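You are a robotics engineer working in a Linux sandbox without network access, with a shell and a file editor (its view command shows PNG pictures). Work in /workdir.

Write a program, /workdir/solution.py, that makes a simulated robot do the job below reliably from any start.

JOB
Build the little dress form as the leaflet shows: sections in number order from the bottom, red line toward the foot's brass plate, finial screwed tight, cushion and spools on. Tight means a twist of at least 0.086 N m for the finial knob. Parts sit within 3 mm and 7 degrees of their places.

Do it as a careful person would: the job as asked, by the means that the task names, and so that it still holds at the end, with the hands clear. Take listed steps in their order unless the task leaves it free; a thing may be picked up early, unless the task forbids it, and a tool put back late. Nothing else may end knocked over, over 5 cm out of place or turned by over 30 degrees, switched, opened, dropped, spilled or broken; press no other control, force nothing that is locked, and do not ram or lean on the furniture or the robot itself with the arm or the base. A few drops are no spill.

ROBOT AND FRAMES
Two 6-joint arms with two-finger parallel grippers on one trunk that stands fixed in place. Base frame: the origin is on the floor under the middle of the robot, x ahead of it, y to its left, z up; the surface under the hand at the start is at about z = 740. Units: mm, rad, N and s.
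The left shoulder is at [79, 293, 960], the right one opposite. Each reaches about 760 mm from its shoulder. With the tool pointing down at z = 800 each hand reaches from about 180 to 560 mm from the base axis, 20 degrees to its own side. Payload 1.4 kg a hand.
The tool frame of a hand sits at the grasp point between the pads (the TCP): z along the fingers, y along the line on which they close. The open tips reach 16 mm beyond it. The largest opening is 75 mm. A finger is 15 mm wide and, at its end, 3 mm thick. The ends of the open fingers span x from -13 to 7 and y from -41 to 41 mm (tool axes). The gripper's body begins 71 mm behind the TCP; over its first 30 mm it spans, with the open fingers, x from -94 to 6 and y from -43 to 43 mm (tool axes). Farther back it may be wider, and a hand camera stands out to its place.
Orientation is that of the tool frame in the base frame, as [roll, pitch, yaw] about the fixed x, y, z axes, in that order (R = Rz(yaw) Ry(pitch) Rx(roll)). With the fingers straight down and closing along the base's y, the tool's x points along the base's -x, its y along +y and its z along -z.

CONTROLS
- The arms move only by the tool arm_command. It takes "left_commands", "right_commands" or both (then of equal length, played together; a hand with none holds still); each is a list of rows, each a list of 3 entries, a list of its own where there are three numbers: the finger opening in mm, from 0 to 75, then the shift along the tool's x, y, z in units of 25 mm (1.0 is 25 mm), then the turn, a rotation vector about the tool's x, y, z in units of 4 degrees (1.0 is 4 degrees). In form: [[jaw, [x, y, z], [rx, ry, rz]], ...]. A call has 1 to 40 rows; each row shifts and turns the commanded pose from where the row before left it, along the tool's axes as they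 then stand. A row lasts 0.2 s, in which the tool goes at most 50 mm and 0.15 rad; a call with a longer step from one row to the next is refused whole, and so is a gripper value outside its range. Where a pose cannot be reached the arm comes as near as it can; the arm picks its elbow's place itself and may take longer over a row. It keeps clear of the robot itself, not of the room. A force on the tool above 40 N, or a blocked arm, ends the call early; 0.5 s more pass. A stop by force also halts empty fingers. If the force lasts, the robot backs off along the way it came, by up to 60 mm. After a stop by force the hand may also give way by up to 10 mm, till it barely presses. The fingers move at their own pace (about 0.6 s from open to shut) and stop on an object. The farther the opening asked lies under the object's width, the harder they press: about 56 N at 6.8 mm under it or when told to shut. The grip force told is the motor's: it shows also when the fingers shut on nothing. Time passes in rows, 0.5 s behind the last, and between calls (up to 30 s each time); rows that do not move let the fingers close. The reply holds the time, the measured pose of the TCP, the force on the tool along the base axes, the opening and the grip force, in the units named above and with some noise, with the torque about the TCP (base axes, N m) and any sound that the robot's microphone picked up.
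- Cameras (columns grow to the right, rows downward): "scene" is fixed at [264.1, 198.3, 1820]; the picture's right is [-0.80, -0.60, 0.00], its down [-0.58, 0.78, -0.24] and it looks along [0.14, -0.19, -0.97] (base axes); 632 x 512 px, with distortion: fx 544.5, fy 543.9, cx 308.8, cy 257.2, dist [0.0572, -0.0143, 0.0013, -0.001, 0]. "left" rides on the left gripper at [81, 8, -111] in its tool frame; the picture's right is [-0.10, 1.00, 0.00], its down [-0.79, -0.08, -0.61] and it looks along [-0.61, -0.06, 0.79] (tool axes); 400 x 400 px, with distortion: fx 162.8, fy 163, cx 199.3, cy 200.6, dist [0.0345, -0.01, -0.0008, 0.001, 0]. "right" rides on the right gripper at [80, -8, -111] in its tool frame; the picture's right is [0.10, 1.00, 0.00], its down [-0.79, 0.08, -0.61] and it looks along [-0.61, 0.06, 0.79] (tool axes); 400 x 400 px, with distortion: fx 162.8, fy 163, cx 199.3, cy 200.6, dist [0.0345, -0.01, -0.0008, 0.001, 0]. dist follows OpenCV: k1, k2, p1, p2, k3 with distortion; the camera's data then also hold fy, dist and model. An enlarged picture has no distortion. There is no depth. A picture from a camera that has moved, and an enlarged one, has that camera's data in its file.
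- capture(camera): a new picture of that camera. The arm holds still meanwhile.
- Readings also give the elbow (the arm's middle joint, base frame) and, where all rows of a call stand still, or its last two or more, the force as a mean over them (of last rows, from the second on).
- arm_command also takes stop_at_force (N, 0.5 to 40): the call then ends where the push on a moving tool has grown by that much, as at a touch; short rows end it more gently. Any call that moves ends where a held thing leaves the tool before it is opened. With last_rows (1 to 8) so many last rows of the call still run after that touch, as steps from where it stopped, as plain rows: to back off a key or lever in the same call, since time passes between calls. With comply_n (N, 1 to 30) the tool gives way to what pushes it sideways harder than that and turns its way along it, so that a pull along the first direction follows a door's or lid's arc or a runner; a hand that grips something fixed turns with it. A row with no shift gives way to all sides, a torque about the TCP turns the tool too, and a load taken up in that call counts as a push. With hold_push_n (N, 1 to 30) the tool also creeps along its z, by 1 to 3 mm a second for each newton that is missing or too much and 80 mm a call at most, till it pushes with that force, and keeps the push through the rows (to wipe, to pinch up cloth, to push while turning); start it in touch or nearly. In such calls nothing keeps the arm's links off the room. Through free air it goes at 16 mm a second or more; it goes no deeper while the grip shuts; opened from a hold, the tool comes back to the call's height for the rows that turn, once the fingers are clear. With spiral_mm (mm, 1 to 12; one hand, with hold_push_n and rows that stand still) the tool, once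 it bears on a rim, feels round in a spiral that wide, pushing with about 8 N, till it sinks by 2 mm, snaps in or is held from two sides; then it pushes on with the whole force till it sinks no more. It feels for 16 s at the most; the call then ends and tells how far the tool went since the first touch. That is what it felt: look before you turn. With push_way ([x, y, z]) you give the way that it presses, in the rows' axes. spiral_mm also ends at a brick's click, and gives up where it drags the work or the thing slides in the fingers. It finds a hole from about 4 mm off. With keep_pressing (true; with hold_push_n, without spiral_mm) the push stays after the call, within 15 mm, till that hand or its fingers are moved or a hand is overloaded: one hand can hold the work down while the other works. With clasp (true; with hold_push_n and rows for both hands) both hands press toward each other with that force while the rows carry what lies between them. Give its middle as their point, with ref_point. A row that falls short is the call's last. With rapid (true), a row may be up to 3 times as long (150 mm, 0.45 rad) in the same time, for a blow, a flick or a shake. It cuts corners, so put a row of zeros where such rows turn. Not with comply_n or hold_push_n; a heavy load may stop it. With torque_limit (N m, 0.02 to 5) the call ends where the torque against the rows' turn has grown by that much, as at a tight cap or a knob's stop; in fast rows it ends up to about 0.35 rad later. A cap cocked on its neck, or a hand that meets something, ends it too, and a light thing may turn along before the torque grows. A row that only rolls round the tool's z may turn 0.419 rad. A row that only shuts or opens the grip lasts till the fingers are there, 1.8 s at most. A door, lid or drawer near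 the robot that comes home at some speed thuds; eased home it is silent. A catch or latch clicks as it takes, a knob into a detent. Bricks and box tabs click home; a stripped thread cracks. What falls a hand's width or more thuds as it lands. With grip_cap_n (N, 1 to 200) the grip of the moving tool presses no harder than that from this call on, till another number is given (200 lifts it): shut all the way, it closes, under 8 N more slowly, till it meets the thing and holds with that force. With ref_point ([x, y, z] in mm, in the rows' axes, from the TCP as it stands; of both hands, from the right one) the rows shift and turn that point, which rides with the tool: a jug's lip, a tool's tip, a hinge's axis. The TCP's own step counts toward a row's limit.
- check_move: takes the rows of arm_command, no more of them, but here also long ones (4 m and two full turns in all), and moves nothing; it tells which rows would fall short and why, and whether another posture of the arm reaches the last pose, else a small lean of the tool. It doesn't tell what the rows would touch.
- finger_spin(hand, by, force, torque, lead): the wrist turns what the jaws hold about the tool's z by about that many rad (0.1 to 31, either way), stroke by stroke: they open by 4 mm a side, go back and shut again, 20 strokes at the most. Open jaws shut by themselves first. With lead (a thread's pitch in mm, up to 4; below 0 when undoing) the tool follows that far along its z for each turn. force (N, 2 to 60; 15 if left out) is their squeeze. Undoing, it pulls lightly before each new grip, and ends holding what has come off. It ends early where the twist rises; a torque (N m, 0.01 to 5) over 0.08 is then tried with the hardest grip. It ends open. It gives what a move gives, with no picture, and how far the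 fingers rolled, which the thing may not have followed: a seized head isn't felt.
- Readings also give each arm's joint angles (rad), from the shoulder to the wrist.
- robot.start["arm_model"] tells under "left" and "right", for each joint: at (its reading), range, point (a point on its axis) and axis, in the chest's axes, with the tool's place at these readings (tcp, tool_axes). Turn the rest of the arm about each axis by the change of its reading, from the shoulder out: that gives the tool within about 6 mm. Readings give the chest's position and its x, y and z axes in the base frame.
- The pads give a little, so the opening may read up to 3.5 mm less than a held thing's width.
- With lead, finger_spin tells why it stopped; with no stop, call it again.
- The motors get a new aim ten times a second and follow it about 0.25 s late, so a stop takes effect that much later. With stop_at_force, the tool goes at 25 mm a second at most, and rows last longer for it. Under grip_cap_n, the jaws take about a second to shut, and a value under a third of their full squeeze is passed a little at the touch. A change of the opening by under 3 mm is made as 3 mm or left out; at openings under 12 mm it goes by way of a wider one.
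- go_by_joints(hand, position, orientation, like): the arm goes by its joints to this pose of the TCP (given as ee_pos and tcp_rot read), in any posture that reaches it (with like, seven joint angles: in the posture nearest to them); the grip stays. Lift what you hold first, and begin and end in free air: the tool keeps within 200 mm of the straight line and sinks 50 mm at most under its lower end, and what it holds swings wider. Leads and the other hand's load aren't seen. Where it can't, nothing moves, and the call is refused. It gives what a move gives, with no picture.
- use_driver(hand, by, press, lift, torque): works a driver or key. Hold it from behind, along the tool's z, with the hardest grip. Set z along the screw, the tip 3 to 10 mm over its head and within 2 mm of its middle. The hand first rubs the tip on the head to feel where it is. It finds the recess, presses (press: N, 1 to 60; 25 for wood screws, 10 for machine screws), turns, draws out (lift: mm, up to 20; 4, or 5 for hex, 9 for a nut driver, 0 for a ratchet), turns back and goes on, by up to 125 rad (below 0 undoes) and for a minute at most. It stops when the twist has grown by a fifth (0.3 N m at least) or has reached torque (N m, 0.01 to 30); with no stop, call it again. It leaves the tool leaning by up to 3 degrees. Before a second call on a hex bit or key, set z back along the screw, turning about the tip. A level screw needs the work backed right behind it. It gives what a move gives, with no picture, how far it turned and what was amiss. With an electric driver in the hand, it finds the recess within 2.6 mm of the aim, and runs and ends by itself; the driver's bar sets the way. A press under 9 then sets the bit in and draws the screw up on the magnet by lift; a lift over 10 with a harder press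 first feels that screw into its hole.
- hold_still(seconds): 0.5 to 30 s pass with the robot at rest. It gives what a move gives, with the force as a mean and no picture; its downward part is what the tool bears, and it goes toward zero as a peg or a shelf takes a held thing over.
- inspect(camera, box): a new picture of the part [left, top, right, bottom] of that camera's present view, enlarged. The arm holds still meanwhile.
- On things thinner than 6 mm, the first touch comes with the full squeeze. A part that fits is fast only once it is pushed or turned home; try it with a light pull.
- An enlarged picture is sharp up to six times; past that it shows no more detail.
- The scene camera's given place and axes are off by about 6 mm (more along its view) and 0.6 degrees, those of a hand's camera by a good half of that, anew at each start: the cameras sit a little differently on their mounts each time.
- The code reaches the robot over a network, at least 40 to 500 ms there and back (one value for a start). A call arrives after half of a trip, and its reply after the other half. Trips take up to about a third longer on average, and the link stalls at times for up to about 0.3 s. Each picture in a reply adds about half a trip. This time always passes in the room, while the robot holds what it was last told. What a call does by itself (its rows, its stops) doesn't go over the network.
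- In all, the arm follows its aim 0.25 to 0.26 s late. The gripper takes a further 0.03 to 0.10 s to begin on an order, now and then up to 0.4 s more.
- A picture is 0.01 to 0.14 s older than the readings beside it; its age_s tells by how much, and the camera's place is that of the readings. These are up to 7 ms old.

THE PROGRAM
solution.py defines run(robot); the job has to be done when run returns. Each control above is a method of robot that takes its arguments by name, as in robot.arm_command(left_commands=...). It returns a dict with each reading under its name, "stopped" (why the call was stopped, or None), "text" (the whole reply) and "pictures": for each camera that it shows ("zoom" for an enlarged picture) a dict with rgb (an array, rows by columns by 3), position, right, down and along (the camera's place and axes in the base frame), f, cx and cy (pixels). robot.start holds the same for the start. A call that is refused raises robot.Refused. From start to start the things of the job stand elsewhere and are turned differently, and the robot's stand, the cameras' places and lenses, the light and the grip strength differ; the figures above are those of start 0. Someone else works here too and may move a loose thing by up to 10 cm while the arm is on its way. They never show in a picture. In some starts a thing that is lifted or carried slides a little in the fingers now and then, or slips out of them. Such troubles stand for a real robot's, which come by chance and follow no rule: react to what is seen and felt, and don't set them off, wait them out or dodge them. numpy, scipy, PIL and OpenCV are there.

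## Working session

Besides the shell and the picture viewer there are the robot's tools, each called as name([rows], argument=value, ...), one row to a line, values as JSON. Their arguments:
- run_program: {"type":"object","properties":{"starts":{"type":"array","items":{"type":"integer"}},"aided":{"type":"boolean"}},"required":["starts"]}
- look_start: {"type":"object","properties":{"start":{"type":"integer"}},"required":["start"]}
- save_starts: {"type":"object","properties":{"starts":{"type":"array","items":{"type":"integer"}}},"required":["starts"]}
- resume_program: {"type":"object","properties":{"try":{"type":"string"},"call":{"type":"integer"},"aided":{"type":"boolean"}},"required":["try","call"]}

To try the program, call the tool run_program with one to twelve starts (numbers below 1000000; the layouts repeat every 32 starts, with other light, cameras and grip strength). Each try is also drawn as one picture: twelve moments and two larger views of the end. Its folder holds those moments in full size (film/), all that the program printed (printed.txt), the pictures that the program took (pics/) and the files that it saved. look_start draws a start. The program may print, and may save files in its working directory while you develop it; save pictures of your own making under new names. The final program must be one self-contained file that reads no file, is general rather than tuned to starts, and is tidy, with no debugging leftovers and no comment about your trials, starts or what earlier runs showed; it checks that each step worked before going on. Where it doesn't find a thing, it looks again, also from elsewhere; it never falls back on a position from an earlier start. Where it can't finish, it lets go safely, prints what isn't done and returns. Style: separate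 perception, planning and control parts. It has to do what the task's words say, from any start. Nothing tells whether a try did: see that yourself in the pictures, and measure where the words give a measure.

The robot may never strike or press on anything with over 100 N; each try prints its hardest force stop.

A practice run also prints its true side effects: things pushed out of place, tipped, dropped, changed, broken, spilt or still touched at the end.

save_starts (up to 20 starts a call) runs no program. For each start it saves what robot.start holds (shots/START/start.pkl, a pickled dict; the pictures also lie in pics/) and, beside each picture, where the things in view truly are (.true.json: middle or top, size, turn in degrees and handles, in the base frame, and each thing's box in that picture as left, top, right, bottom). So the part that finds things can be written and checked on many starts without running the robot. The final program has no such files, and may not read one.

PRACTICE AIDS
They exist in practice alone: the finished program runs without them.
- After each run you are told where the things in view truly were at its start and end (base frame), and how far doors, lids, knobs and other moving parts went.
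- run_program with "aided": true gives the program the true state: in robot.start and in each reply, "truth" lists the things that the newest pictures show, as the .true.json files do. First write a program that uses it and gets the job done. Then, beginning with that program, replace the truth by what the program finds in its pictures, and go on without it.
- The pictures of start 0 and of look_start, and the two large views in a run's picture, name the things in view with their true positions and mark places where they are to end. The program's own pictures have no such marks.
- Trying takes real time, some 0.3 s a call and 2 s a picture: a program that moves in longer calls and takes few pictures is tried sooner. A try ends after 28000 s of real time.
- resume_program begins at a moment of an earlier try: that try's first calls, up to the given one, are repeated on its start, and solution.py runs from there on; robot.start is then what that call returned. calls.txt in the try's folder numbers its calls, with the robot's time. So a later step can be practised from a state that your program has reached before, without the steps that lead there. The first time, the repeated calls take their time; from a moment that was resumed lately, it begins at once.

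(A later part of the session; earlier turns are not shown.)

```bash
cd /workdir; cat src/f_planning.py src/g_control.py
```

```text
from e_eyes import *

# ======================================================================================================
# Planning
# ======================================================================================================

# Each part in the leaflet's order: its place on the foot, and how far above that it starts to engage.
PLACES = {"foot": (shift(0, 0, 0), 0.0), "blue spool": (shift(-PIN, 0, 12), 34.4), "cushion": (shift(0, 0, 12), 20.0),
          "yellow spool": (shift(PIN, 0, 12), 34.4), "pole": (shift(0, 0, 14), 18.0),
          "hem board": (shift(0, 0, 94), 12.7),
          **{name: (shift(0, 0, 112 + SECTION * i), PEG) for i, name in enumerate(SECTIONS + ["shoulder"])},
          "neck": (shift(0, 0, 280), 25.8), "finial": (shift(0, 0, 298), 7.8)}
ORDER = list(PLACES)
TILTS = (0.1, 0.25, 0.38, 0.48, 0.58, 0.68, 0.76, 0.82, 0.87, 0.92, 0.97, 1.03, 1.1)
HOVER = 45.0
CAMERA_BODY, CAMERA_RADIUS = (0, 0, -6), 21.0

Grasp = collections.namedtuple("Grasp", "hand width opening cost")
Move = collections.namedtuple("Move", "name side grasp target")


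def holds_of(name, firm):
    """Where a part can be pinched: x, height of the fingertips, directions (None: any) and a cost."""
    lengthwise, square_on = [0, math.pi], list(np.arange(4) * math.pi / 2)
    pegs = [(x, SHAPES[name].height - PEG + 1.2, None, 5 - r / 2) for x, r in PEGS]
    best, others = {
        "foot": ((0, 14.5, square_on, 0), []),
        "pole": ((0, 81.2, square_on, 0), [(0, 62, None, 1)]),
        "blue spool": ((0, 12, None, 0), [(0, 20, None, 0.5)]),
        "yellow spool": ((0, 12, None, 0), [(0, 20, None, 0.5)]),
        "cushion": ((0, 3, None, 0), []),
        "neck": ((0, 3, None, 0), [(0, 8, None, 0.5)]),
        "finial": ((0, 2.8, None, 0), [(0, 14, None, 0.5)]),
        "hem board": ((0, 4, lengthwise, 0), pegs),
        "shoulder": ((0, 24, None, 0), [(0, 30, None, 1)]),
    }.get(name, ((0, 3, lengthwise, 0), pegs))
    return [best] if firm else [best, *others]


@functools.lru_cache(None)
def grasps_of(name, firm):
    """Hand poses in the frame of an upright part. Firm ones are good for building with."""
    grasps, skin = [], SHAPES[name].skin
    for x, height, azimuths, cost in holds_of(name, firm):
        within = skin[(skin[:, 2] > height - 0.5) & (skin[:, 2] < height + 16)]
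        if x or name == "foot":
            within = within[norm(within[:, :2] - [x, 0], axis=1) < 15]
        if name == "foot":
            within = np.pad(square(10), ((0, 0), (0, 1)))
        for azimuth in np.arange(24) * math.tau / 24 if azimuths is None else azimuths:
            across = (within - [x, 0, 0]) @ rz(azimuth)[:, 1]
            width = np.ptp(across)
            shorts = [0.0] if firm or width < 25 or name == "pole" else [0.0, 0.12 * width, 0.22 * width]
            for tilt, short in itertools.product(TILTS, shorts):
                if width < WIDEST - 7 and (not short or tilt > 0.7):
                    c, s = math.cos(tilt), math.sin(tilt)
                    offset = [-10 * s - c - short, (across.min() + across.max()) / 2, height + TIP * c + FINGER_FRONT * s]
                    grasps.append(Grasp(tool([x, 0, 0] + rz(azimuth) @ offset, azimuth, tilt), width,
                                        min(width + 20, WIDEST), cost + 20 * short / width + 2 * abs(tilt - 0.4)))
    return grasps


def box_distance(*beyond):
    """Distance to a box, from how far points lie beyond it along each axis."""
    beyond = np.array(beyond)
    return np.sqrt((np.maximum(beyond, 0) ** 2).sum(0)) + np.minimum(beyond.max(0), 0)


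def rod_distance(points, a, b, radius):
    share = np.clip((points - a) @ (b - a) / ((b - a) @ (b - a)), 0, 1)
    return norm(points - a - share[:, None] * (b - a), axis=1) - radius


def finger_distance(points, gap):
    """Distance from points in the tool's frame to the fingers."""
    x, y, z = points.T
    levels, *faces = np.array(FINGER).T
    back, inner, outer = (np.interp(z, levels, face) for face in faces)
    y = abs(y) - gap / 2
    return box_distance(np.maximum(x - FINGER_FRONT, 0.74 * (back - x)), np.maximum(inner - y, y - outer),
                        np.maximum(z - TIP, levels[0] - z))


def body_distance(points, side, gap):
    """Distance from points in the tool's frame to the palm, the motor and the camera."""
    x, y, z = points.T
    palm = box_distance(abs(x + 42) - 52, abs(y) - max(45, gap / 2 + 24), abs(z + 80) - 22)
    motor = rod_distance(points, np.array([-44, 0, -101.0]), -HAND, 36)
    camera = carry(MOUNT[side], CAMERA_BODY)
    stalk = rod_distance(points, np.array([-20, 0, -135.0]), camera, 9)
    return np.min([palm, motor, stalk, norm(points - camera, axis=1) - CAMERA_RADIUS], 0)


def own_body():
    """Points on the bench that the arms stand on, and on their columns."""
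    across = np.arange(-520, 520, 9)
    bench = [(163, y, z) for y in across for z in range(760, 857, 9)] + [(x, y, 857) for y in across for x in range(64, 164, 9)]
    return np.vstack([bench] + [np.pad(disc(60), ((0, 0), (0, 1))) + shoulder + UP * z
                                for shoulder in SHOULDER.values() for z in range(-100, 50, 12)])


class Room:
    """The things to keep clear of, as points."""

    def __init__(self, belief, fixtures, things):
        self.belief = belief
        self.points = np.vstack([fixtures] + [carry(T, SHAPES[name].skin) for name, T in things])
        self.tall = self.points[self.points[:, 2] > TABLE + 70][::3]

    def clearance(self, side, q, gap, load=None, low=False):
        """The least distance from an arm and its load (name, pose in the hand) to anything.

        With low, the fingertips and the load may come down to the table.
        """
        T = self.belief.hand(side, q)
        offsets = self.points - carry(T, [0, 0, -70])
        points = carry(inv(T), self.points[np.einsum("ij,ij->i", offsets, offsets) < 190 ** 2])
        corners = [(x, y * (gap / 2 + w), z) for x, w, z in ((7, 3, TIP), (-4.5, 3, TIP), (-94, 23, -53), (12, 23, -58))
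                   for y in (-1, 1)]
        heights = carry(T, corners)[:, 2] - TABLE
        least = [60.0, heights[:4].min() + 30 * low, heights[4:].min(), carry(T @ MOUNT[side], CAMERA_BODY)[2] - TABLE - CAMERA_RADIUS]
        if len(points):
            least += [finger_distance(points, gap).min(), body_distance(points, side, gap).min() - 3]
        if load and not low:
            shape = SHAPES[load[0]]
            least.append(carry(T @ load[1], shape.vertices)[:, 2].min() - TABLE)
            if len(points):
                x, y, z = carry(inv(load[1]), points).T
                a, b, c = np.maximum(shape.high, -shape.low)
                rim = (np.hypot(x / a, y / b) - 1.05) * b
                least.append(box_distance(rim, np.maximum(z - c, -z)).min())
        if len(self.tall):
            _, _, elbow, wrist, knuckle, _ = chain(side, q)[1]
            least += [rod_distance(self.tall, a, b, 48).min() for a, b in ((elbow, wrist), (wrist, knuckle))]
        return min(least)

    def reaches(self, side, T, gap, rise):
        """The clearance on the way straight down to a tool pose from a height; below zero if out of reach."""
        least = 60.0
        for height in (0, rise, rise / 2):
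            q, margin = self.belief.readings_for(side, shift(0, 0, height) @ T)
            if margin < 0.03:
                return -1.0
            least = min(least, self.clearance(side, q, gap, low=True), 4 + 60 * margin)
            if least < 0:
                break
        return least

    def route(self, side, start, goal, gap, load=None):
        """Joint postures that lead from start to goal clear of everything, or None."""
        nodes = [start, goal]
        for q in (start, goal):
            T = forward(side, q)
            inward = (SHOULDER[side] - T[:3, 3]) * [1, 1, 0]
            for pull, rise in itertools.product((0, 0.15, 0.35), (0, 35, 90, 160, 250)):
                q, margin = joints(side, shift(*(inward * pull + UP * rise)) @ T)
                if margin > 0.05 and (pull or rise):
                    nodes.append(q)
        nodes += [posture(side, bearing, 250, 1000, 0, 0.3) for bearing in (-0.5, 0.0, 0.5)]
        room = [self.clearance(side, q, gap, load) for q in nodes]
        marks = np.array([carry(forward(side, q), [(0, 0, 0), (80, 0, -110), (-90, 0, -60)]) for q in nodes])
        lengths = norm(marks[:, None] - marks[None], axis=3).max(2)

        @functools.lru_cache(None)
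        def free(a, b, wanted):
            shares = np.linspace(0, 1, int(lengths[a, b] / 16) + 3)[1:-1]
            for share in shares[np.argsort(abs(shares - 0.5))]:
                needed = min(wanted, room[a] - 2 + 0.15 * share * lengths[a, b],
                             room[b] - 2 + 0.15 * (1 - share) * lengths[a, b])
                if self.clearance(side, nodes[a] + share * (nodes[b] - nodes[a]), gap, load) < needed:
                    return False
            return True

        for wanted in (24, 12):
            vias = [i for i in range(2, len(nodes)) if room[i] > wanted]
            routes = [(0, *via, 1) for count in range(3) for via in itertools.permutations(vias, count)]
            routes.sort(key=lambda route: sum(lengths[a, b] + 15 for a, b in zip(route, route[1:])))
            for route in routes:
                if all(free(a, b, wanted) for a, b in zip(route, route[1:])):
                    return [nodes[i] for i in route[1:]]
        return None


def posture(side, bearing, distance, height, turn, tilt):
    """Joints for a hand at a bearing and distance from its shoulder; the right arm mirrors the left."""
    sign = SIDES[side]
    position = SHOULDER[side] * [1, 1, 0] + rz(sign * bearing) @ [distance, 0, height]
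    return joints(side, tool(position, sign * (bearing + turn), tilt))[0]


def crowding(clearance):
    """What it costs to work with little room."""
    return 12 / clearance if clearance > 3 else math.inf


class Planner:
    """Chooses the site for the form, and which hand takes a part how and where to."""

    def __init__(self, belief, top, fixtures):
        self.belief, self.fixtures = belief, np.vstack([fixtures, own_body()])
        self.free = cv2.distanceTransform(top.astype(np.uint8), cv2.DIST_L2, 5) * CELL
        sites = [standing(x, y, -math.pi / 2) for x in (345, 330, 360) for y in (0, -25, 25, -50, 50)]
        rim = np.pad(oval(100, 70), ((0, 0), (0, 1)))
        self.site = max(sites, key=lambda T: min(self.elbow_room(carry(T, rim)).min(), 20))

    def elbow_room(self, points):
        """How far points of the table are from its edges and from things that aren't parts."""
        cells = np.round((points[..., :2] - [MAP_X[0], MAP_Y[0]]) / CELL).astype(int)
        cells = np.clip(cells, 0, np.array(self.free.shape) - 1)
        return self.free[cells[..., 0], cells[..., 1]]

    def room(self, *left_out, ghosts=()):
        """The room as believed, with ghosts of parts where they are to end."""
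        things = [(name, T) for name, T in self.belief.poses.items()
                  if name not in left_out and name not in self.belief.holder]
        return Room(self.belief, self.fixtures, things + [(name, self.site @ PLACES[name][0]) for name in ghosts])

    def in_the_way(self, name):
        """Whether a part lies where the foot is to stand or where the hands work round it."""
        x, y, _ = carry(inv(self.site) @ self.belief.where(name), SHAPES[name].vertices).T
        return np.hypot(x / 112, y / 85).min() < (1.6 if name == "pole" else 1)

    def places_on_form(self, name):
        """The poses, all alike, in which a part may end."""
        if name == "foot":
            return [(standing(*self.site[:2, 3], -math.pi / 2), 0.0), (standing(*self.site[:2, 3], math.pi / 2), 8.0)]
        turns = 24 if name in ROUND else 4 if name == "pole" else 1
        return [(self.site @ PLACES[name][0] @ pose(rz(math.tau * k / turns)), 0.0) for k in range(turns)]

    def places_on_table(self, name, side):
        """Free spots near a part, and turns there, from which it is easily taken for building."""
        shape, now = SHAPES[name], self.belief.where(name)
        spots = MAP_POINTS[::8, ::8].reshape(-1, 3)
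        away = spots - SHOULDER[side]
        distance, bearing = norm(away[:, :2], axis=1), np.arctan2(away[:, 1], away[:, 0])
        others = self.room(name, ghosts=["foot"]).points
        others = cKDTree(others[others[:, 2] < TABLE + 60, :2])
        space = np.minimum(others.query(spots[:, :2], distance_upper_bound=200)[0], self.elbow_room(spots)) - shape.radius
        costs = (norm(spots - now[:3, 3], axis=1) / 250 + 45 / np.clip(space, 1, 60) + abs(distance - 380) / 200
                 + np.maximum(260 - norm(spots - self.site[:3, 3], axis=1), 0) / 25)
        costs[(space < 18) | (distance < 230) | (distance > 540) | (abs(bearing) > 0.8)] = math.inf
        building = SIDES[side] * math.pi / 2 + heading(self.site)
        places = []
        for _ in range(10):
            best = costs.argmin()
            if costs[best] == math.inf:
                break
            for turn in np.arange(-9, 9) * math.pi / 9:
                awkward = 0 if name in ROUND or name == "pole" else min(abs(turn) ** 3 / 3, 4)
                places.append((standing(*spots[best, :2], bearing[best] + turn - building), costs[best] + awkward))
            costs[norm(spots - spots[best], axis=1) < 50] = math.inf
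        return places

    def best_end(self, name, side, hand, width, onto_form, targets, room, budget):
        """The cheapest of some targets for a part with a hand at a pose in its frame, and its cost."""
        rise = PLACES[name][1] + 14 if onto_form and name != "foot" else 25
        ends, best = [], None
        for target, cost in targets:
            q, margin = joints(side, shift(0, 0, rise) @ target @ hand)
            if onto_form and name == "finial":
                margin = min(margin, joints(side, target @ pose(rz(-1.2), UP * rise) @ hand)[1])
            if margin > 0.02:
                tight = joints(side, shift(0, 0, rise + 25) @ target @ hand)[1] < 0.05
                ends.append((cost + 0.15 * q[5] ** 2 + 0.3 / (margin + 0.1) + 1.5 * tight, target))
        for cost, target in sorted(ends, key=lambda end: end[0])[:12]:
            if cost + 0.2 > budget:
                break
            cost += crowding(room.reaches(side, target @ hand, width + 12, rise))
            if cost < budget:
                best, budget = target, cost
        return best, budget

    def plan(self, name, onto_form, ghosts=(), shunned=()):
        """The best move of a part onto the form, or else to a handier spot on the table; None if there is none."""
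        now, skin = self.belief.where(name), SHAPES[name].skin
        room, best, best_cost = self.room(name, ghosts=ghosts), None, math.inf
        below = [ghost for ghost in ghosts if ORDER.index(ghost) < ORDER.index(name)]
        goal_room = self.room(name, ghosts=below) if onto_form else room
        for side in SIDES:
            if norm(now[:2, 3] - SHOULDER[side][:2]) > 790:
                continue
            targets = self.places_on_form(name) if onto_form else self.places_on_table(name, side)
            options = []
            for grasp in grasps_of(name, onto_form):
                q, margin = joints(side, shift(*(SHOULDER[side] - now[:3, 3]) * [0.02, 0.02, 0]) @ now @ grasp.hand)
                if margin > 0:
                    again = sum(side == other.side and norm(grasp.hand[:3, :3] - other.grasp.hand[:3, :3]) < 0.3
                                for other in shunned)
                    options.append((grasp.cost + 0.15 * q[5] ** 2 + 0.2 / (margin + 0.1) + 2 * again, grasp))
            cheapest = min([cost for _, cost in targets], default=math.inf)
            for cost, grasp in sorted(options, key=lambda option: option[0]):
                if cost + cheapest + 0.6 > best_cost:
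                    break
                points = carry(inv(grasp.hand), skin)
                if min(finger_distance(points, grasp.opening).min() - 0.5,
                       body_distance(points, side, grasp.opening).min() - 5) < 0:
                    continue
                cost += crowding(room.reaches(side, now @ grasp.hand, grasp.opening, HOVER))
                if cost + cheapest < best_cost:
                    target, extra = self.best_end(name, side, grasp.hand, grasp.width, onto_form, targets, goal_room,
                                                  best_cost - cost)
                    if target is not None:
                        best, best_cost = Move(name, side, grasp, target), cost + extra
        note("plan", name, onto_form, best and best.side, best_cost, best and math.acos(-best.grasp.hand[2, 2]))
        return best

    def spot_for_load(self, name, side, gap):
        """Where on the table to put a part as it now sits in a hand; None if nowhere."""
        return self.best_end(name, side, inv(self.belief.poses[name]), gap, False, self.places_on_table(name, side),
                             self.room(), math.inf)[0]
from f_planning import *

# ======================================================================================================
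# Control
# ======================================================================================================

# How far each joint trails its command, by friction, once it has moved.
FRICTION = np.array([0.0045, 0.014, 0.007, 0.007, 0.0075, 0.0065])
# A swing of the joints that overcomes their friction and hardly shifts the tool.
SWING = np.array([0.005, 0.0135, -0.0105, 0.008, 0.008, 0.0065])
# What the command must add to the joints for the sag of an empty arm.
BIAS = np.array([0.0, -0.004, -0.001, -0.001, 0.0, 0.0])


class Setback(Exception):
    """A step did not work out as planned."""


def paced(side, path, speed):
    """Postures, one to a row, along a chain of postures: easing in and out, at up to a speed in mm/s."""
    fine = np.vstack([np.linspace(a, b, 12, endpoint=False) for a, b in zip(path, path[1:])] + [path[-1]])
    poses = [forward(side, q) for q in fine]
    steps = np.array([twist(inv(A) @ B) for A, B in zip(poses, poses[1:])])
    lengths = np.max([norm(steps[:, :3], axis=1), 330 * norm(steps[:, 3:], axis=1),
                      280 * abs(np.diff(fine, axis=0)).max(1)], 0)
    way = np.concatenate([[0], np.cumsum(lengths + 1e-6)])
    ramp = 2 + int(speed / 80)
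    count = int(way[-1] / (0.2 * speed)) + ramp
    pace = np.minimum((np.minimum(np.arange(count), np.arange(count)[::-1]) + 1) / ramp, 1)
    marks = np.cumsum(pace) / pace.sum() * way[-1]
    return list(np.column_stack([np.interp(marks, way, angles) for angles in fine.T]))


class Arm:
    """Moves one arm along joint paths and keeps the belief up with its readings."""

    def __init__(self, robot, belief, side):
        self.robot, self.belief, self.side = robot, belief, side
        self.jaw, self.camera_offsets, self.bias, self.adrift = WIDEST, [], BIAS, True
        self.aim = self.read_joints(robot.start)
        self.take(robot.start)

    def read_joints(self, reply):
        q = np.delete(reply[f"{self.side}_joint angles"], 2) - np.array([0, 0, 1, 1, 1, 0]) * math.pi / 2
        return q * [-1, 1, 1, 1, -1, -1] if self.side == "left" else q

    def take(self, reply):
        self.q, self.gap = self.read_joints(reply), reply[f"{self.side}_finger_gap"]
        self.force, self.stopped = np.array(reply[f"{self.side}_force"]), reply["stopped"]
        self.fresh = True
        if f"{self.side} hand out of reach" in reply["text"]:
            self.stopped = "a pose is out of reach"
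        if self.stopped:
            self.aim, self.adrift = self.q + self.bias, True
        self.belief.read(self.side, self.q, self.aim - self.bias - self.q)

    def read_camera(self, camera):
        """A picture's camera pose is a finer reading than the joints', but for a fixed offset."""
        T = camera @ inv(MOUNT[self.side])
        if self.fresh:
            self.camera_offsets.append(T[:3, 3] - forward(self.side, self.q)[:3, 3])
        T[:3, 3] -= np.mean(self.camera_offsets, 0)
        self.q, self.fresh = joints(self.side, T)[0], False
        self.belief.read(self.side, self.q, self.aim - self.bias - self.q)

    def jump(self, q):
        """Goes by joints through free air; afterwards the robot's command is known exactly."""
        T, self.aim, self.adrift = forward(self.side, q), q, False
        self.take(self.robot.go_by_joints(hand=self.side, position=T[:3, 3].tolist(),
                                          orientation=Rotation.from_matrix(T[:3, :3]).as_euler("xyz").tolist()))

    def play(self, aims, **options):
        """Plays one row for each aim."""
        for first in range(0, len(aims), 40):
            poses = [forward(self.side, q) for q in [self.aim, *aims[first:first + 40]]]
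            steps = [twist(inv(A) @ B) for A, B in zip(poses, poses[1:])]
            rows = [[float(self.jaw), (step[:3] / 25).tolist(), (step[3:] / math.radians(4)).tolist()]
                    for step in steps]
            self.aim = aims[first:first + 40][-1]
            self.take(self.robot.arm_command(**{f"{self.side}_commands": rows}, **options))
            if self.stopped:
                raise Setback(self.stopped)

    def follow(self, path, speed=200.0):
        self.play(paced(self.side, [self.aim, *path], speed) + [path[-1]] * 2)

    def line(self, T):
        """Joint readings along the straight way to a true tool pose."""
        now = self.belief.hand(self.side)
        count = int(norm(T[:3, 3] - now[:3, 3]) / 15) + 1
        path = [self.belief.readings_for(self.side, blend(now, T, (k + 1) / count)) for k in range(count)]
        if path[-1][1] < 0:
            raise Setback("a pose is out of reach")
        return np.array([q for q, _ in path])

    def glide(self, T, speed=60.0):
        """Takes the tool straight to a true pose, leading the joints by their friction."""
        path = self.line(T)
        lead = np.clip((path[-1] - self.q) / 0.004, -1, 1) * FRICTION
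        self.play(paced(self.side, [self.aim, *path + self.bias + lead], speed))

    def trace(self, poses, speed=150.0, **options):
        """Takes the tool through true poses, leading each joint by its friction in the way that it moves just then."""
        path = paced(self.side, [self.q] + [self.belief.readings_for(self.side, T)[0] for T in poses], speed)
        leads = np.clip(np.diff([self.q, *path], axis=0) / 0.002, -1, 1) * FRICTION
        self.play(list(path + self.bias + leads), **options)

    def miss(self, T, point=(0, 0, 0)):
        """How far a point that rides on the tool is from where a tool pose would have it."""
        return carry(T, point) - carry(self.belief.hand(self.side), point)

    def ease(self, T, speed=60.0):
        """Goes straight to a pose and swings out there, which leaves the joints free of their friction."""
        path = self.line(T)
        centre = path[-1] + self.bias
        swings = [centre + size * (-1) ** k * SWING for k, size in enumerate(np.linspace(1.9, 0.5, 8)) for _ in range(2)]
        approach = paced(self.side, [self.aim, *path + self.bias], speed) if norm(self.miss(T)) > 4 else []
        self.play(approach + swings + [centre])
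        self.bias = self.bias + 0.5 * np.clip(path[-1] - self.q, -0.03, 0.03)

    def settle(self, T, across, along, tries=3):
        """Eases to a pose till it is met sideways and in height."""
        for _ in range(tries):
            self.ease(T)
            miss = self.miss(T)
            note("settle", miss)
            if norm(miss[:2]) < across and abs(miss[2]) < along:
                break

    def circle(self, T, radius):
        """Runs a level spiral out from a pose and back in."""
        radii = radius * np.concatenate([np.linspace(0.5, 1, 4), np.ones(7), np.linspace(0.9, 0, 9)])
        self.play([self.belief.readings_for(self.side, shift(r * math.cos(0.9 * k), r * math.sin(0.9 * k), 0) @ T)[0]
                   + self.bias for k, r in enumerate(radii)])

    def grip(self, jaw, force=200):
        self.jaw = jaw
        self.play([self.aim] * 3, grip_cap_n=force)
```

```bash
cd /workdir; cat src/h_job.py src/z_dev.py tmp/build.py
```

```text
from g_control import *

# ======================================================================================================
# The job
# ======================================================================================================

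# Lookouts of the left arm, mirrored for the right: bearing and distance from the shoulder, height, turn, tilt.
LOOKOUTS = [(0.0, 310, 1000, 0.0, 0.05), (0.35, 400, 980, -0.9, 0.25), (0.0, 450, 1000, 0.0, 0.3),
            (-0.25, 470, 940, 1.1, 0.35), (-0.6, 480, 990, 0.45, 0.42), (-0.8, 340, 980, -0.6, 0.1),
            (-0.8, 400, 950, -0.75, 0.4)]
PARKED = (0.6, 230, 1000, 0.0, 0.2)
IN_HAND, ON_FORM = np.array([1.2, 0.7, 1.2, 0.03, 0.04, 0.02]), np.array([0.7, 0.7, 0.3, 0.006, 0.006, 0.01])
SQUEEZE = 16.0


def support_of(name):
    return "foot" if name in ORDER[1:5] else "shoulder" if name == "finial" else ORDER[ORDER.index(name) - 1]


class Job:
    def __init__(self, robot):
        self.belief = Belief()
        self.arms = {side: Arm(robot, self.belief, side) for side in SIDES}
        self.eyes = {side: Eye(robot, self.belief, arm) for side, arm in self.arms.items()}
        self.busy, self.built, self.failed = None, [], collections.defaultdict(list)

    # Getting about

    def load(self, side):
        return next((name for name, holder in self.belief.holder.items() if holder == side), None)

    def travel(self, side, q):
        """Takes an arm through the room to a posture, after parking the other."""
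        if self.busy not in (None, side):
            self.park()
        self.busy, arm, name = side, self.arms[side], self.load(side)
        route = self.planner.room().route(side, arm.q, q, max(arm.gap, arm.jaw), name and (name, self.belief.poses[name]))
        if route is None:
            raise Setback("there is no free way")
        arm.bias = BIAS
        route[-1] = q + BIAS + np.sign(q - [arm.q, *route][-2]) * FRICTION
        arm.follow(route, 140 if name else 200)
        if arm.adrift:
            arm.jump(q)

    def park(self):
        if self.busy:
            self.travel(self.busy, posture(self.busy, *PARKED))
            self.busy = None

    def hover(self, side, T, *heights):
        """Travels to the first of some heights above a tool pose that is in reach."""
        for height in heights:
            q, margin = self.belief.readings_for(side, shift(0, 0, height) @ T)
            if margin > 0.03:
                return self.travel(side, q)
        raise Setback("a pose is out of reach")

    # Finding the parts

    def survey(self):
        for side, arm in self.arms.items():
            arm.jump(posture(side, *PARKED))
        for side, arm in self.arms.items():
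            for number, lookout in enumerate(LOOKOUTS):
                arm.follow([posture(side, *lookout)])
                if number < 2:
                    self.eyes[side].check_fingers()
                self.eyes[side].sweep()
            arm.follow([posture(side, *PARKED)])
        self.planner = Planner(self.belief, *chart_table(self.eyes.values(), self.belief))

    def search(self):
        """Goes round the lookouts till no part is missing."""
        for eye in self.eyes.values():
            eye.tried.clear()
        for side in sorted(SIDES, key=lambda side: side != self.busy):
            for lookout in LOOKOUTS:
                if len(self.belief.poses) == len(SHAPES):
                    return
                try:
                    self.travel(side, posture(side, *lookout))
                except Setback:
                    continue
                self.eyes[side].sweep(self.built)

    # Handling

    def pick(self, move):
        name, side, grasp = move.name, move.side, move.grasp
        arm, eye, belief = self.arms[side], self.eyes[side], self.belief
        arm.jaw = grasp.opening
        self.hover(side, belief.where(name) @ grasp.hand, HOVER + 15, HOVER)
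        if not eye.confirm(name, on_table(1.5, 0.04)):
            belief.forget(name)
            eye.sweep(self.built)
            raise Setback(f"the {name} isn't where it was")
        eye.sweep([name, *self.built])
        T = belief.where(name) @ grasp.hand
        if self.planner.room(name).reaches(side, T, grasp.opening, HOVER) < 1.5:
            raise Setback(f"there is no room to take the {name}")
        arm.settle(shift(0, 0, 22) @ T, 2.0, 2.0, 2)
        arm.glide(T)
        belief.loosen(name, on_table(0.7, 0.015))
        if not eye.look(name)[0]:
            raise Setback(f"the {name} isn't between the fingers")
        T = belief.where(name) @ grasp.hand
        note("at", arm.miss(T))
        if norm(arm.miss(T) / [2.5, 2.5, 1.6]) > 1:
            arm.settle(T, 2.0, 1.2, 2)
        held = inv(belief.hand(side)) @ belief.where(name)
        held[1, 3] = inv(grasp.hand)[1, 3]
        arm.grip(0, SQUEEZE if grasp.width > 24 else 200)
        note("gripped", name, "gap", arm.gap, "width", grasp.width, "force", arm.force, "moved", arm.miss(T))
        if not grasp.width - 4.5 < arm.gap < grasp.width + 3 or arm.gap < 1.5:
            raise Setback(f"the fingers didn't close on the {name}")
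        belief.put(name, held, IN_HAND, side)
        arm.glide(shift(0, 0, 22 + (name == "foot") * 8) @ T)
        self.check_load(side)
        note("lifted", name, "gap", arm.gap, "force", arm.force, "slid", twist(inv(held) @ belief.poses[name]) * [1, 1, 1, 57, 57, 57])

    def check_load(self, side, on_felt=True):
        name = self.load(side)
        if self.arms[side].gap < 1.5 or not self.eyes[side].confirm(name, IN_HAND, on_felt):
            raise Setback(f"the {name} isn't in the hand as it should be")

    def hand_for(self, name, target):
        """The tool pose that gives a held part a pose; a round part keeps its present turn."""
        if name in ROUND:
            target = target @ pose(rz(heading(inv(target) @ self.belief.where(name))))
        return target @ inv(self.belief.poses[name])

    def release(self, side, T, spread, rise):
        """Lets go of the load, which is then at about the pose T, and lifts the hand off it."""
        arm, name = self.arms[side], self.load(side)
        arm.grip(min(arm.gap + 14, WIDEST))
        self.belief.put(name, T, spread)
        arm.glide(shift(0, 0, rise) @ self.belief.hand(side))

    def set_down(self, side, target):
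        arm, belief, name = self.arms[side], self.belief, self.load(side)
        self.hover(side, target @ inv(belief.poses[name]), 25, 15)
        self.eyes[side].sweep(self.built)
        self.check_load(side)
        T = self.hand_for(name, target)
        if self.planner.room().reaches(side, T, arm.gap + 12, 15) < 1.5:
            raise Setback(f"there is no room to put the {name} down")
        arm.settle(shift(0, 0, 10) @ T, 4.0, 2.0, 3)
        for depth in (1.5, 3.5, 6.0):
            arm.glide(shift(0, 0, -depth) @ T, 30)
            if arm.miss(T)[2] > -1.0:
                break
        note("down", arm.miss(T), arm.force)
        now = belief.where(name)
        self.release(side, standing(*now[:2, 3], heading(now)), on_table(1, 0.02), HOVER)
        if not self.eyes[side].confirm(name, on_table(2, 0.04)):
            belief.forget(name)
            raise Setback(f"the {name} isn't where it was put")

    # Building

    def seat_of(self, name):
        """The pose in which a part sits on the one under it; of alike ones, that nearest to its present turn."""
        under = support_of(name)
        seat = self.belief.where(under) @ inv(PLACES[under][0]) @ PLACES[name][0]
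        step = 1e-3 if name in ROUND else math.pi / 2 if name == "pole" else math.tau
        if under == "pole":
            seat = seat @ pose(rz(math.pi / 2 * round(heading(inv(seat) @ self.belief.where("foot")) / (math.pi / 2))))
        return seat @ pose(rz(step * round(heading(inv(seat) @ self.belief.where(name)) / step)))

    def offset(self, name):
        """The twist from a part's seat to where it is."""
        return twist(inv(self.seat_of(name)) @ self.belief.where(name))

    def over_seat(self, name, height):
        """The tool pose that holds a part at a height over its seat."""
        return self.seat_of(name) @ shift(0, 0, height) @ inv(self.belief.poses[name])

    def watch(self, side, name):
        """Measures a part and the one under it in one picture; tells whether each showed."""
        eye, under = self.eyes[side], support_of(name)
        self.belief.loosen(name, IN_HAND / 3)
        self.belief.loosen(under, ON_FORM / 2)
        places = [self.belief.where(name), self.seat_of(name)]
        points = [carry(T, SHAPES[name].vertices) for T in places]
        if under != "foot":
            points.append(carry(self.belief.where(under), SHAPES[under].vertices[SHAPES[under].vertices[:, 2] > SHAPES[under].height - 48]))
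        view = eye.zoom(np.vstack(points), 25 if under == "foot" else 8)
        return [eye.measure(view, part, False, 0.4) for part in (name, under)]

    def align(self, side, name, height):
        """Brings a held part to a height right over its seat."""
        for _ in range(4):
            self.arms[side].ease(self.over_seat(name, height))
            seen = self.watch(side, name)
            offset = self.offset(name)
            note("align", seen, offset * [1, 1, 1, 57, 57, 57])
            if not all(seen):
                raise Setback(f"the {name} and its seat don't both show")
            if norm(offset[:2]) < 1.1:
                break

    def lower(self, side, name):
        """Lowers a part onto its seat in short steps, circling where it sticks; gives the height that is left."""
        arm, entry, radius = self.arms[side], PLACES[name][1], 3.0
        aim = entry - 4
        arm.glide(self.over_seat(name, aim), 25)
        while radius < 6.5:
            height = self.offset(name)[2]
            note("down", aim, self.offset(name)[:3], "force", arm.force)
            if height < 0.8:
                break
            if height > max(aim + 2.0, 0.8) and (height > 2.5 or aim < 0):
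                aim = max(height - 4.5, -3)
                arm.circle(self.over_seat(name, aim), radius)
                note("CIRCLE", radius)
                radius += 1
            else:
                aim = max(height - (5 if height > entry - 6 else 9), -2)
                arm.glide(self.over_seat(name, aim), 25)
        return self.offset(name)[2]

    def seated(self, name):
        offset = self.offset(name)
        return norm(offset[:2]) < 2.5 and abs(offset[2]) < 2.0 and norm(offset[3:]) < 0.09

    def fit(self, move):
        name, side = move.name, move.side
        arm, belief, entry = self.arms[side], self.belief, PLACES[name][1]
        self.hover(side, move.target @ inv(belief.poses[name]), entry + 26, entry + 18, entry + 12)
        self.check_load(side, False)
        belief.loosen(support_of(name), ON_FORM * 2)
        if not all(self.watch(side, name)):
            raise Setback(f"the seat for the {name} isn't where it was")
        for _ in range(3):
            self.align(side, name, entry + 6)
            self.lower(side, name)
            self.watch(side, name)
            note("seated", self.offset(name) * [1, 1, 1, 57, 57, 57])
            if self.offset(name)[2] < entry - 4:
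                break
            arm.glide(self.over_seat(name, entry + 8), 25)
        else:
            raise Setback(f"the {name} won't go on")
        self.release(side, self.seat_of(name), ON_FORM * 2, 28)
        seen = self.watch(side, name)
        note("left", seen, self.offset(name) * [1, 1, 1, 57, 57, 57])
        if not (seen[0] and self.seated(name)):
            raise Setback(f"the {name} doesn't sit right")

    def stage(self, name):
        """Moves a part to a spot on the table from which it is easily taken."""
        move = self.planner.plan(name, False, shunned=self.failed[name])
        if move is None:
            raise Setback(f"no hand can take the {name}")
        self.pick(move)
        self.set_down(move.side, move.target)

    def place_foot(self):
        for name in ORDER[1:]:
            if self.planner.in_the_way(name):
                self.stage(name)
        move = self.planner.plan("foot", True)
        self.pick(move)
        self.set_down(move.side, move.target)
        self.planner.site = self.belief.where("foot").copy()
        self.built.append("foot")

    def lay_out(self):
        for name in sorted(ORDER[1:], key=lambda name: self.belief.where(name)[0, 3]):
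            for _ in range(3):
                if self.planner.plan(name, True, ORDER[1:ORDER.index(name)]):
                    break
                self.stage(name)

    def add(self, name):
        move = self.planner.plan(name, True)
        self.pick(move)
        self.fit(move)
        self.built.append(name)

    def work(self):
        self.survey()


def run(robot):
    Job(robot).work()
from h_job import *
import os, pickle, time, traceback, glob
np.set_printoptions(precision=1, suppress=True, linewidth=200)
class Dev:
    """recording wrapper (development only)"""
    def __init__(s, robot):
        s.robot = robot; s.start = robot.start; s.Refused = robot.Refused; s.log = []; s.n = 0; s.pic = 0; s.truth = {}; s.t = 0
        s.keep(robot.start, 'start', {})
        s.resumed = robot.start.get('time', 1) > 0.5
        if s.resumed: s.start = pickle.load(open('/workdir/shots/0/start.pkl', 'rb'))
    def keep(s, r, name, k):
        if 'time' in r: s.t = r['time']
        if r.get('truth'):
            sp = 0
            for t in r['truth']:
                key = t['name']
                if 'spool' in key: key += str(sp); sp += 1
                s.truth[key] = t
            s.last_truth = r['truth']
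        r = dict(r)
        if r.get('pictures'): r['pictures'] = {c: {**p, 'rgb': None} for c, p in r['pictures'].items()}
        s.log.append((name, k, r))
    def __getattr__(s, name):
        if name.startswith('__'): raise AttributeError(name)
        def call(**k):
            r = getattr(s.robot, name)(**k); s.n += 1
            if r.get('pictures'): s.pic += 1
            s.keep(r, name, k)
            if r.get('stopped'): note('STOPPED', name, r['stopped'])
            if 'sound' in r.get('text', '').lower() or 'heard' in r.get('text', '').lower(): note('TEXT', r['text'][:900])
            return r
        return call
DEV = {}
def _fmt(w):
    if isinstance(w, Sighting): return 'q=%.2f n=%.0f px=%.2f' % (w.quality, w.support, w.pixel)
    if isinstance(w, float): return '%.2f' % w
    if isinstance(w, list) and w and isinstance(w[0], tuple): return ' | '.join('%s %.2f r%.2f' % (f[1], f[0], f[3]) for f in w[:4])
    return str(w)
def _note(*words):
    r = DEV['robot']
    extra = ''
    if str(words[0]) in ('measure', 'fingers'): extra = ' chi=%.0f' % getattr(DEV['job'].belief, 'surprise', -1)
    print('[c%d p%d t%.0f]' % (r.n, r.pic, r.t), *[_fmt(w) for w in words], extra, file=DEV['out'], flush=True)
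    sg = [w for w in words if isinstance(w, Sighting)] + [w[0][2] for w in words if isinstance(w, list) and w and isinstance(w[0], tuple)]
    if sg and hasattr(sg[0], 'outline'):
        o = sg[0].outline; e = o.errors(sg[0].pose)[0]
        DEV.setdefault('marks', []).append((r.pic, words[0], str(words[1])[:12], o.view.project(carry(sg[0].pose, o.points)).astype(np.float16), e.astype(np.float16), o.strength.astype(np.float16)))
def _install():
    import sys
    for m in list(sys.modules.values()):
        if getattr(m, '__file__', '') and '/workdir/src/' in (m.__file__ or '') and hasattr(m, 'note'): m.note = _note
    globals()['note'] = _note
TRUE = {'iron foot': 'foot', 'pin cushion ring': 'cushion', 'turned pole': 'pole', 'hem board': 'hem board', 'hem section': 'section 1', 'hip section': 'section 2', 'seat section': 'section 3', 'belly section': 'section 4', 'waist section': 'section 5', 'rib section': 'section 6', 'bust section': 'section 7', 'shoulder section': 'shoulder', 'neck piece': 'neck', 'finial knob': 'finial'}
def compare(job, truth):
    sp = ['blue spool', 'yellow spool']; rows = []
    for t in truth:
        n = TRUE.get(t['name']) or (sp.pop(0) if 'spool' in t['name'] else None)
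        if n is None: continue
        if n not in job.belief.poses: note('MISSING', n, t['centre']); continue
        V = SHAPES[n].vertices; T = job.belief.where(n); c = carry(T, (V.min(0) + V.max(0)) / 2)
        dy = 0 if n in ROUND else np.degrees(wrap(heading(T) - np.radians(t['yaw'])))
        if n == 'pole': dy = (dy + 45) % 90 - 45
        rows.append((n, c, c - t['centre'], dy))
    if len(rows) > 3:
        A = np.vstack([[[1, 0, -c[1]], [0, 1, c[0]]] for n, c, d, y in rows]); b = np.concatenate([d[:2] for n, c, d, y in rows]); w = np.ones(len(b))
        for _ in range(10): x = np.linalg.lstsq(A * w[:, None], b * w, rcond=None)[0]; w = 1 / np.sqrt(1 + (b - A @ x) ** 2)
        res = (b - A @ x).reshape(-1, 2)
        note('COMPARE gauge', x * [1, 1, 1e3], 'worst %.1f mm' % abs(res).max(), 'yaw %.1f' % max(abs(r[3]) for r in rows), [(r[0], e.round(1).tolist(), round(r[3], 1)) for r, e in zip(rows, res) if abs(e).max() > 1.5 or abs(r[3]) > 3].__repr__())
def run(robot):
    r = Dev(robot); DEV.update(robot=r, out=open(os.environ.get('DEVLOG', 'log.txt'), 'w')); _install(); t0 = time.process_time()
    try:
        job = DEV['job'] = Job(r)
        dev_main(job, r)
    except Exception:
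        print(traceback.format_exc().strip().splitlines()[-1]); note('CRASH', traceback.format_exc())
    finally:
        note('cpu', time.process_time() - t0)
        if not os.environ.get('DEVLOG'): pickle.dump(r.log, open('log.pkl', 'wb'))
        pickle.dump(DEV.get('marks', []), open(os.environ.get('DEVLOG', 'log.txt')[:-4] + '_marks.pkl', 'wb'))
def attach(job, r):
    for o in [job, *job.arms.values(), *job.eyes.values()]: o.robot = r
def save(job, r, tag, index):
    attach(job, None); recs = {s: e.records for s, e in job.eyes.items()}
    for e in job.eyes.values(): e.records = []
    try:
        state = dict(index=index, belief=job.belief.__dict__, arms={s: a.__dict__.copy() for s, a in job.arms.items()}, eyes={s: dict(felts=e.felts, wide=View(e.wide.image[:1, :1], e.wide.focal, e.wide.centre, e.wide.lens).__dict__) for s, e in job.eyes.items()},
                     planner={k: v for k, v in job.planner.__dict__.items() if k != 'belief'}, job={k: v for k, v in job.__dict__.items() if k not in ('belief', 'arms', 'eyes', 'planner', 'robot')})
        for a in state['arms'].values(): a.pop('belief'); a.pop('robot')
        pickle.dump(state, open('ck_%04d_%s.pkl' % (r.n, tag.replace(' ', '')), 'wb'))
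    finally:
        attach(job, r)
        for s, e in job.eyes.items(): e.records = recs[s]
def restore(job, f):
    st = pickle.load(open(f, 'rb')); job.belief.__dict__.update(st['belief']); job.__dict__.update(st['job'])
    for s in SIDES: job.arms[s].__dict__.update(st['arms'][s]); job.eyes[s].__dict__.update(st['eyes'][s]); w = st['eyes'][s]['wide']; job.eyes[s].wide = View(np.zeros((400, 400, 3), np.float32), w['focal'], w['centre'], w['lens'])
    job.planner = Planner.__new__(Planner); job.planner.__dict__.update(st['planner']); job.planner.belief = job.belief
    return st['index']
def run_steps(job, r, steps):
    first = 0
    if r.resumed:
        f = open('/workdir/tmp/resume.txt').read().strip(); first = restore(job, f); r.n = int(f.split('ck_')[1][:4]); note('RESUMED', f)
    for i, (tag, fn) in enumerate(steps(job)):
        if i < first: continue
        note('=====', tag); fn()
        if tag == 'survey' and r.truth: compare(job, list(r.truth.values()))
        save(job, r, tag, i + 1)
import sys,glob,re
# usage: build.py [dev_main_file]  (no argument: final program)
files=sorted(f for f in glob.glob('/workdir/src/[a-y]_*.py'))
dev=sys.argv[1:] 
parts=[]
for f in files+(['/workdir/src/z_dev.py']+dev if dev else []):
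    s=re.sub(r'^from [a-z]_\w+ import \*\n','',open(f).read(),flags=re.M).strip('\n')
    parts.append(s)
s='\n\n\n'.join(parts)+'\n'
if not dev:
    s=s.replace('def note(*words):\n    pass\n\n\n','')
    s=re.sub(r'^ *note\(.*\n','',s,flags=re.M)
open('/workdir/solution.py','w').write(s)
compile(s,'solution.py','exec'); print(len(s.splitlines()),'lines')
```

```bash
cd /workdir; cat tmp/main_fin.py tmp/main_fin2.py tmp/main_steps.py; cat tmp/last.py
```

```text
def tell(r, tag):
    d = {t['name'][:6]: t for t in r.last_truth}
    note('TRUTH', tag, ' '.join('%s' % int(d[n]['yaw']) if n in d else '.' for n in ['iron f','turned','hem bo','hem se','hip se','seat s','belly ','waist ','rib se','bust s','should','neck p','finial']), [d[n]['centre'] for n in ('iron f', 'should', 'finial') if n in d].__repr__())
def dev_main(job, r):
    restore(job, '/workdir/runs/019_start0/ck_0609_aligned.pkl'); r.n = 609
    name = 'finial'; belief = job.belief; side = belief.holder[name]
    arm = job.arms[side]; entry = PLACES[name][1]; eye = job.eyes[side]
    b = math.atan2(*(belief.where('shoulder')[:2, 3] - SHOULDER[side][:2])[::-1])
    for h in (entry - 1.5, entry - 4):
        arm.glide(job.over_seat(name, h), 20)
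    job.watch(side, name)
    G = inv(belief.poses[name]); G = pose(rz(-heading(G @ pose(DOWN)))) @ G
    def at(az, h): return pose(rz(az), job.seat_of(name)[:3, 3] + UP * h) @ G
    h = 5.0
    for stroke in range(30):
        try:
            arm.trace([at(b + 0.75 - 0.075 * (k + 1), h) for k in range(20)], torque_limit=0.15)
        except Setback as e:
            note('STOP', e)
        last = r.log[-1][2]
        job.watch(side, name)
        note('turn', stroke, job.offset(name)[:3], arm.force, str(last[side + '_torque'])); tell(r, stroke)
        if arm.stopped: break
        now = belief.where(name).copy()
        arm.grip(44); belief.put(name, now, ON_FORM * 2)
        arm.trace([at(b + 0.75 - 0.125 * k, h) for k in range(11, -1, -1)])
        arm.ease(at(b + 0.75, h)); job.watch(side, name); h = job.offset(name)[2]
        note('back', arm.miss(at(b + 0.75, h)), h)
        if stroke in (20, 22): save(job, r, 'near', h)
        arm.grip(0, 12); belief.put(name, inv(belief.hand(side)) @ belief.where(name), IN_HAND, side)
    save(job, r, 'tight', 0)
def tell(r, tag):
    d = {t['name'][:6]: t for t in r.last_truth}
    return 'TRUTH ' + ' '.join('%s' % int(d[n]['yaw']) if n in d else '.' for n in ['iron f','turned','hem bo','hem se','hip se','seat s','belly ','waist ','rib se','bust s','should','neck p','finial']) + ' rel %d ' % ((d['finial']['yaw'] - d['should']['yaw'] + 180) % 360 - 180) + [[int(v) for v in d[n]['centre']] for n in ('iron f', 'should', 'finial') if n in d].__repr__()
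def dev_main(job, r):
    restore(job, '/workdir/runs/020_start0/ck_0772_near.pkl'); r.n = 772
    name = 'finial'; belief = job.belief; side = 'right'
    arm = job.arms[side]; entry = PLACES[name][1]; eye = job.eyes[side]
    b = math.atan2(*(belief.where('shoulder')[:2, 3] - SHOULDER[side][:2])[::-1])
    belief.put('shoulder', belief.where('shoulder') @ pose(rz(heading(inv(belief.where('shoulder')) @ belief.where('foot')) - 0.27)), np.array([2, 2, 1, .01, .01, .05]))
    job.watch(side, name); job.watch(side, name)
    G = [g.hand for g in grasps_of(name, True) if abs(heading(g.hand @ pose(DOWN))) < 1e-6 and abs(math.acos(-g.hand[2, 2]) - 0.68) < 0.01][0]
    centre = job.seat_of(name)[:3, 3].copy()
    def at(az, h): return pose(rz(az), centre + UP * h) @ G
    def log(tag):
        last = r.log[-1][2]
        belief.loosen('shoulder', [1, 1, .3, .005, .005, .03]); job.watch(side, name)
        note(tag, job.offset(name)[:3], 'yaw %.1f' % math.degrees(heading(inv(belief.where('foot')) @ belief.where('shoulder'))), 'gap', arm.gap, arm.force, str(last[side + '_torque']), tell(r, tag))
    h = 0.5
    for stroke in range(3):
        arm.ease(at(b + 0.75, h)); log('back')
        arm.grip(0, 200); belief.put(name, inv(belief.hand(side)) @ belief.where(name), IN_HAND, side)
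        log('shut')
        if stroke == 2: break
        arm.trace([at(b + 0.75 - 0.075 * (k + 1), h) for k in range(20)]); log('turn')
        now = belief.where(name).copy()
        arm.grip(44); belief.put(name, now, ON_FORM * 2)
        arm.trace([at(b + 0.75 - 0.125 * k, h) for k in range(11, -1, -1)])
    az = b + 0.75
    for step in [0.2] * 2 + [0.05] * 20:
        arm.trace([at(az - step * (k + 1) / 3, 0) for k in range(3)]); az -= step
        log('az %.0f' % math.degrees(b + 0.75 - az))
    now = belief.where(name).copy()
    arm.grip(44); belief.put(name, now, ON_FORM * 2); log('open')
def steps(job):
    yield 'survey', job.survey
    yield 'search', job.search
    yield 'foot', job.place_foot
    yield 'layout', job.lay_out
    for n in ORDER[1:-1]: yield n, functools.partial(job.add, n)
def dev_main(job, r):
    run_steps(job, r, steps)
import sys,glob,cv2,numpy as np
# last.py out run:first:count ...   (picture indices as in the log's p-number; negative = from the end)
ims=[]
for a in sys.argv[1:]:
    run,i,n=a.split(':'); i=int(i); n=int(n)
    d=glob.glob('/workdir/runs/'+run.replace('/','_start'))[0]
    fs=sorted([f for f in glob.glob(d+'/pics/*.png') if not f.split('/')[-1].startswith('000_')],key=lambda f:int(f.split('/')[-1].split('_')[0]))
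    i=len(fs)+i if i<0 else i-1
    for k in range(i,min(i+n,len(fs))):
        im=cv2.resize(cv2.imread(fs[k]),(380,380),interpolation=cv2.INTER_AREA); im=(255*(im/255.)**0.75).astype(np.uint8); cv2.putText(im,'%s p%d'%(run,k+1),(4,16),0,0.55,(0,255,255),2); ims.append(im)
cols=min(len(ims),4 if len(ims)!=6 else 3)
while len(ims)%cols: ims.append(np.zeros_like(ims[0]))
cv2.imwrite('/workdir/tmp/o.png',np.vstack([np.hstack(ims[i:i+cols]) for i in range(0,len(ims),cols)]))
```

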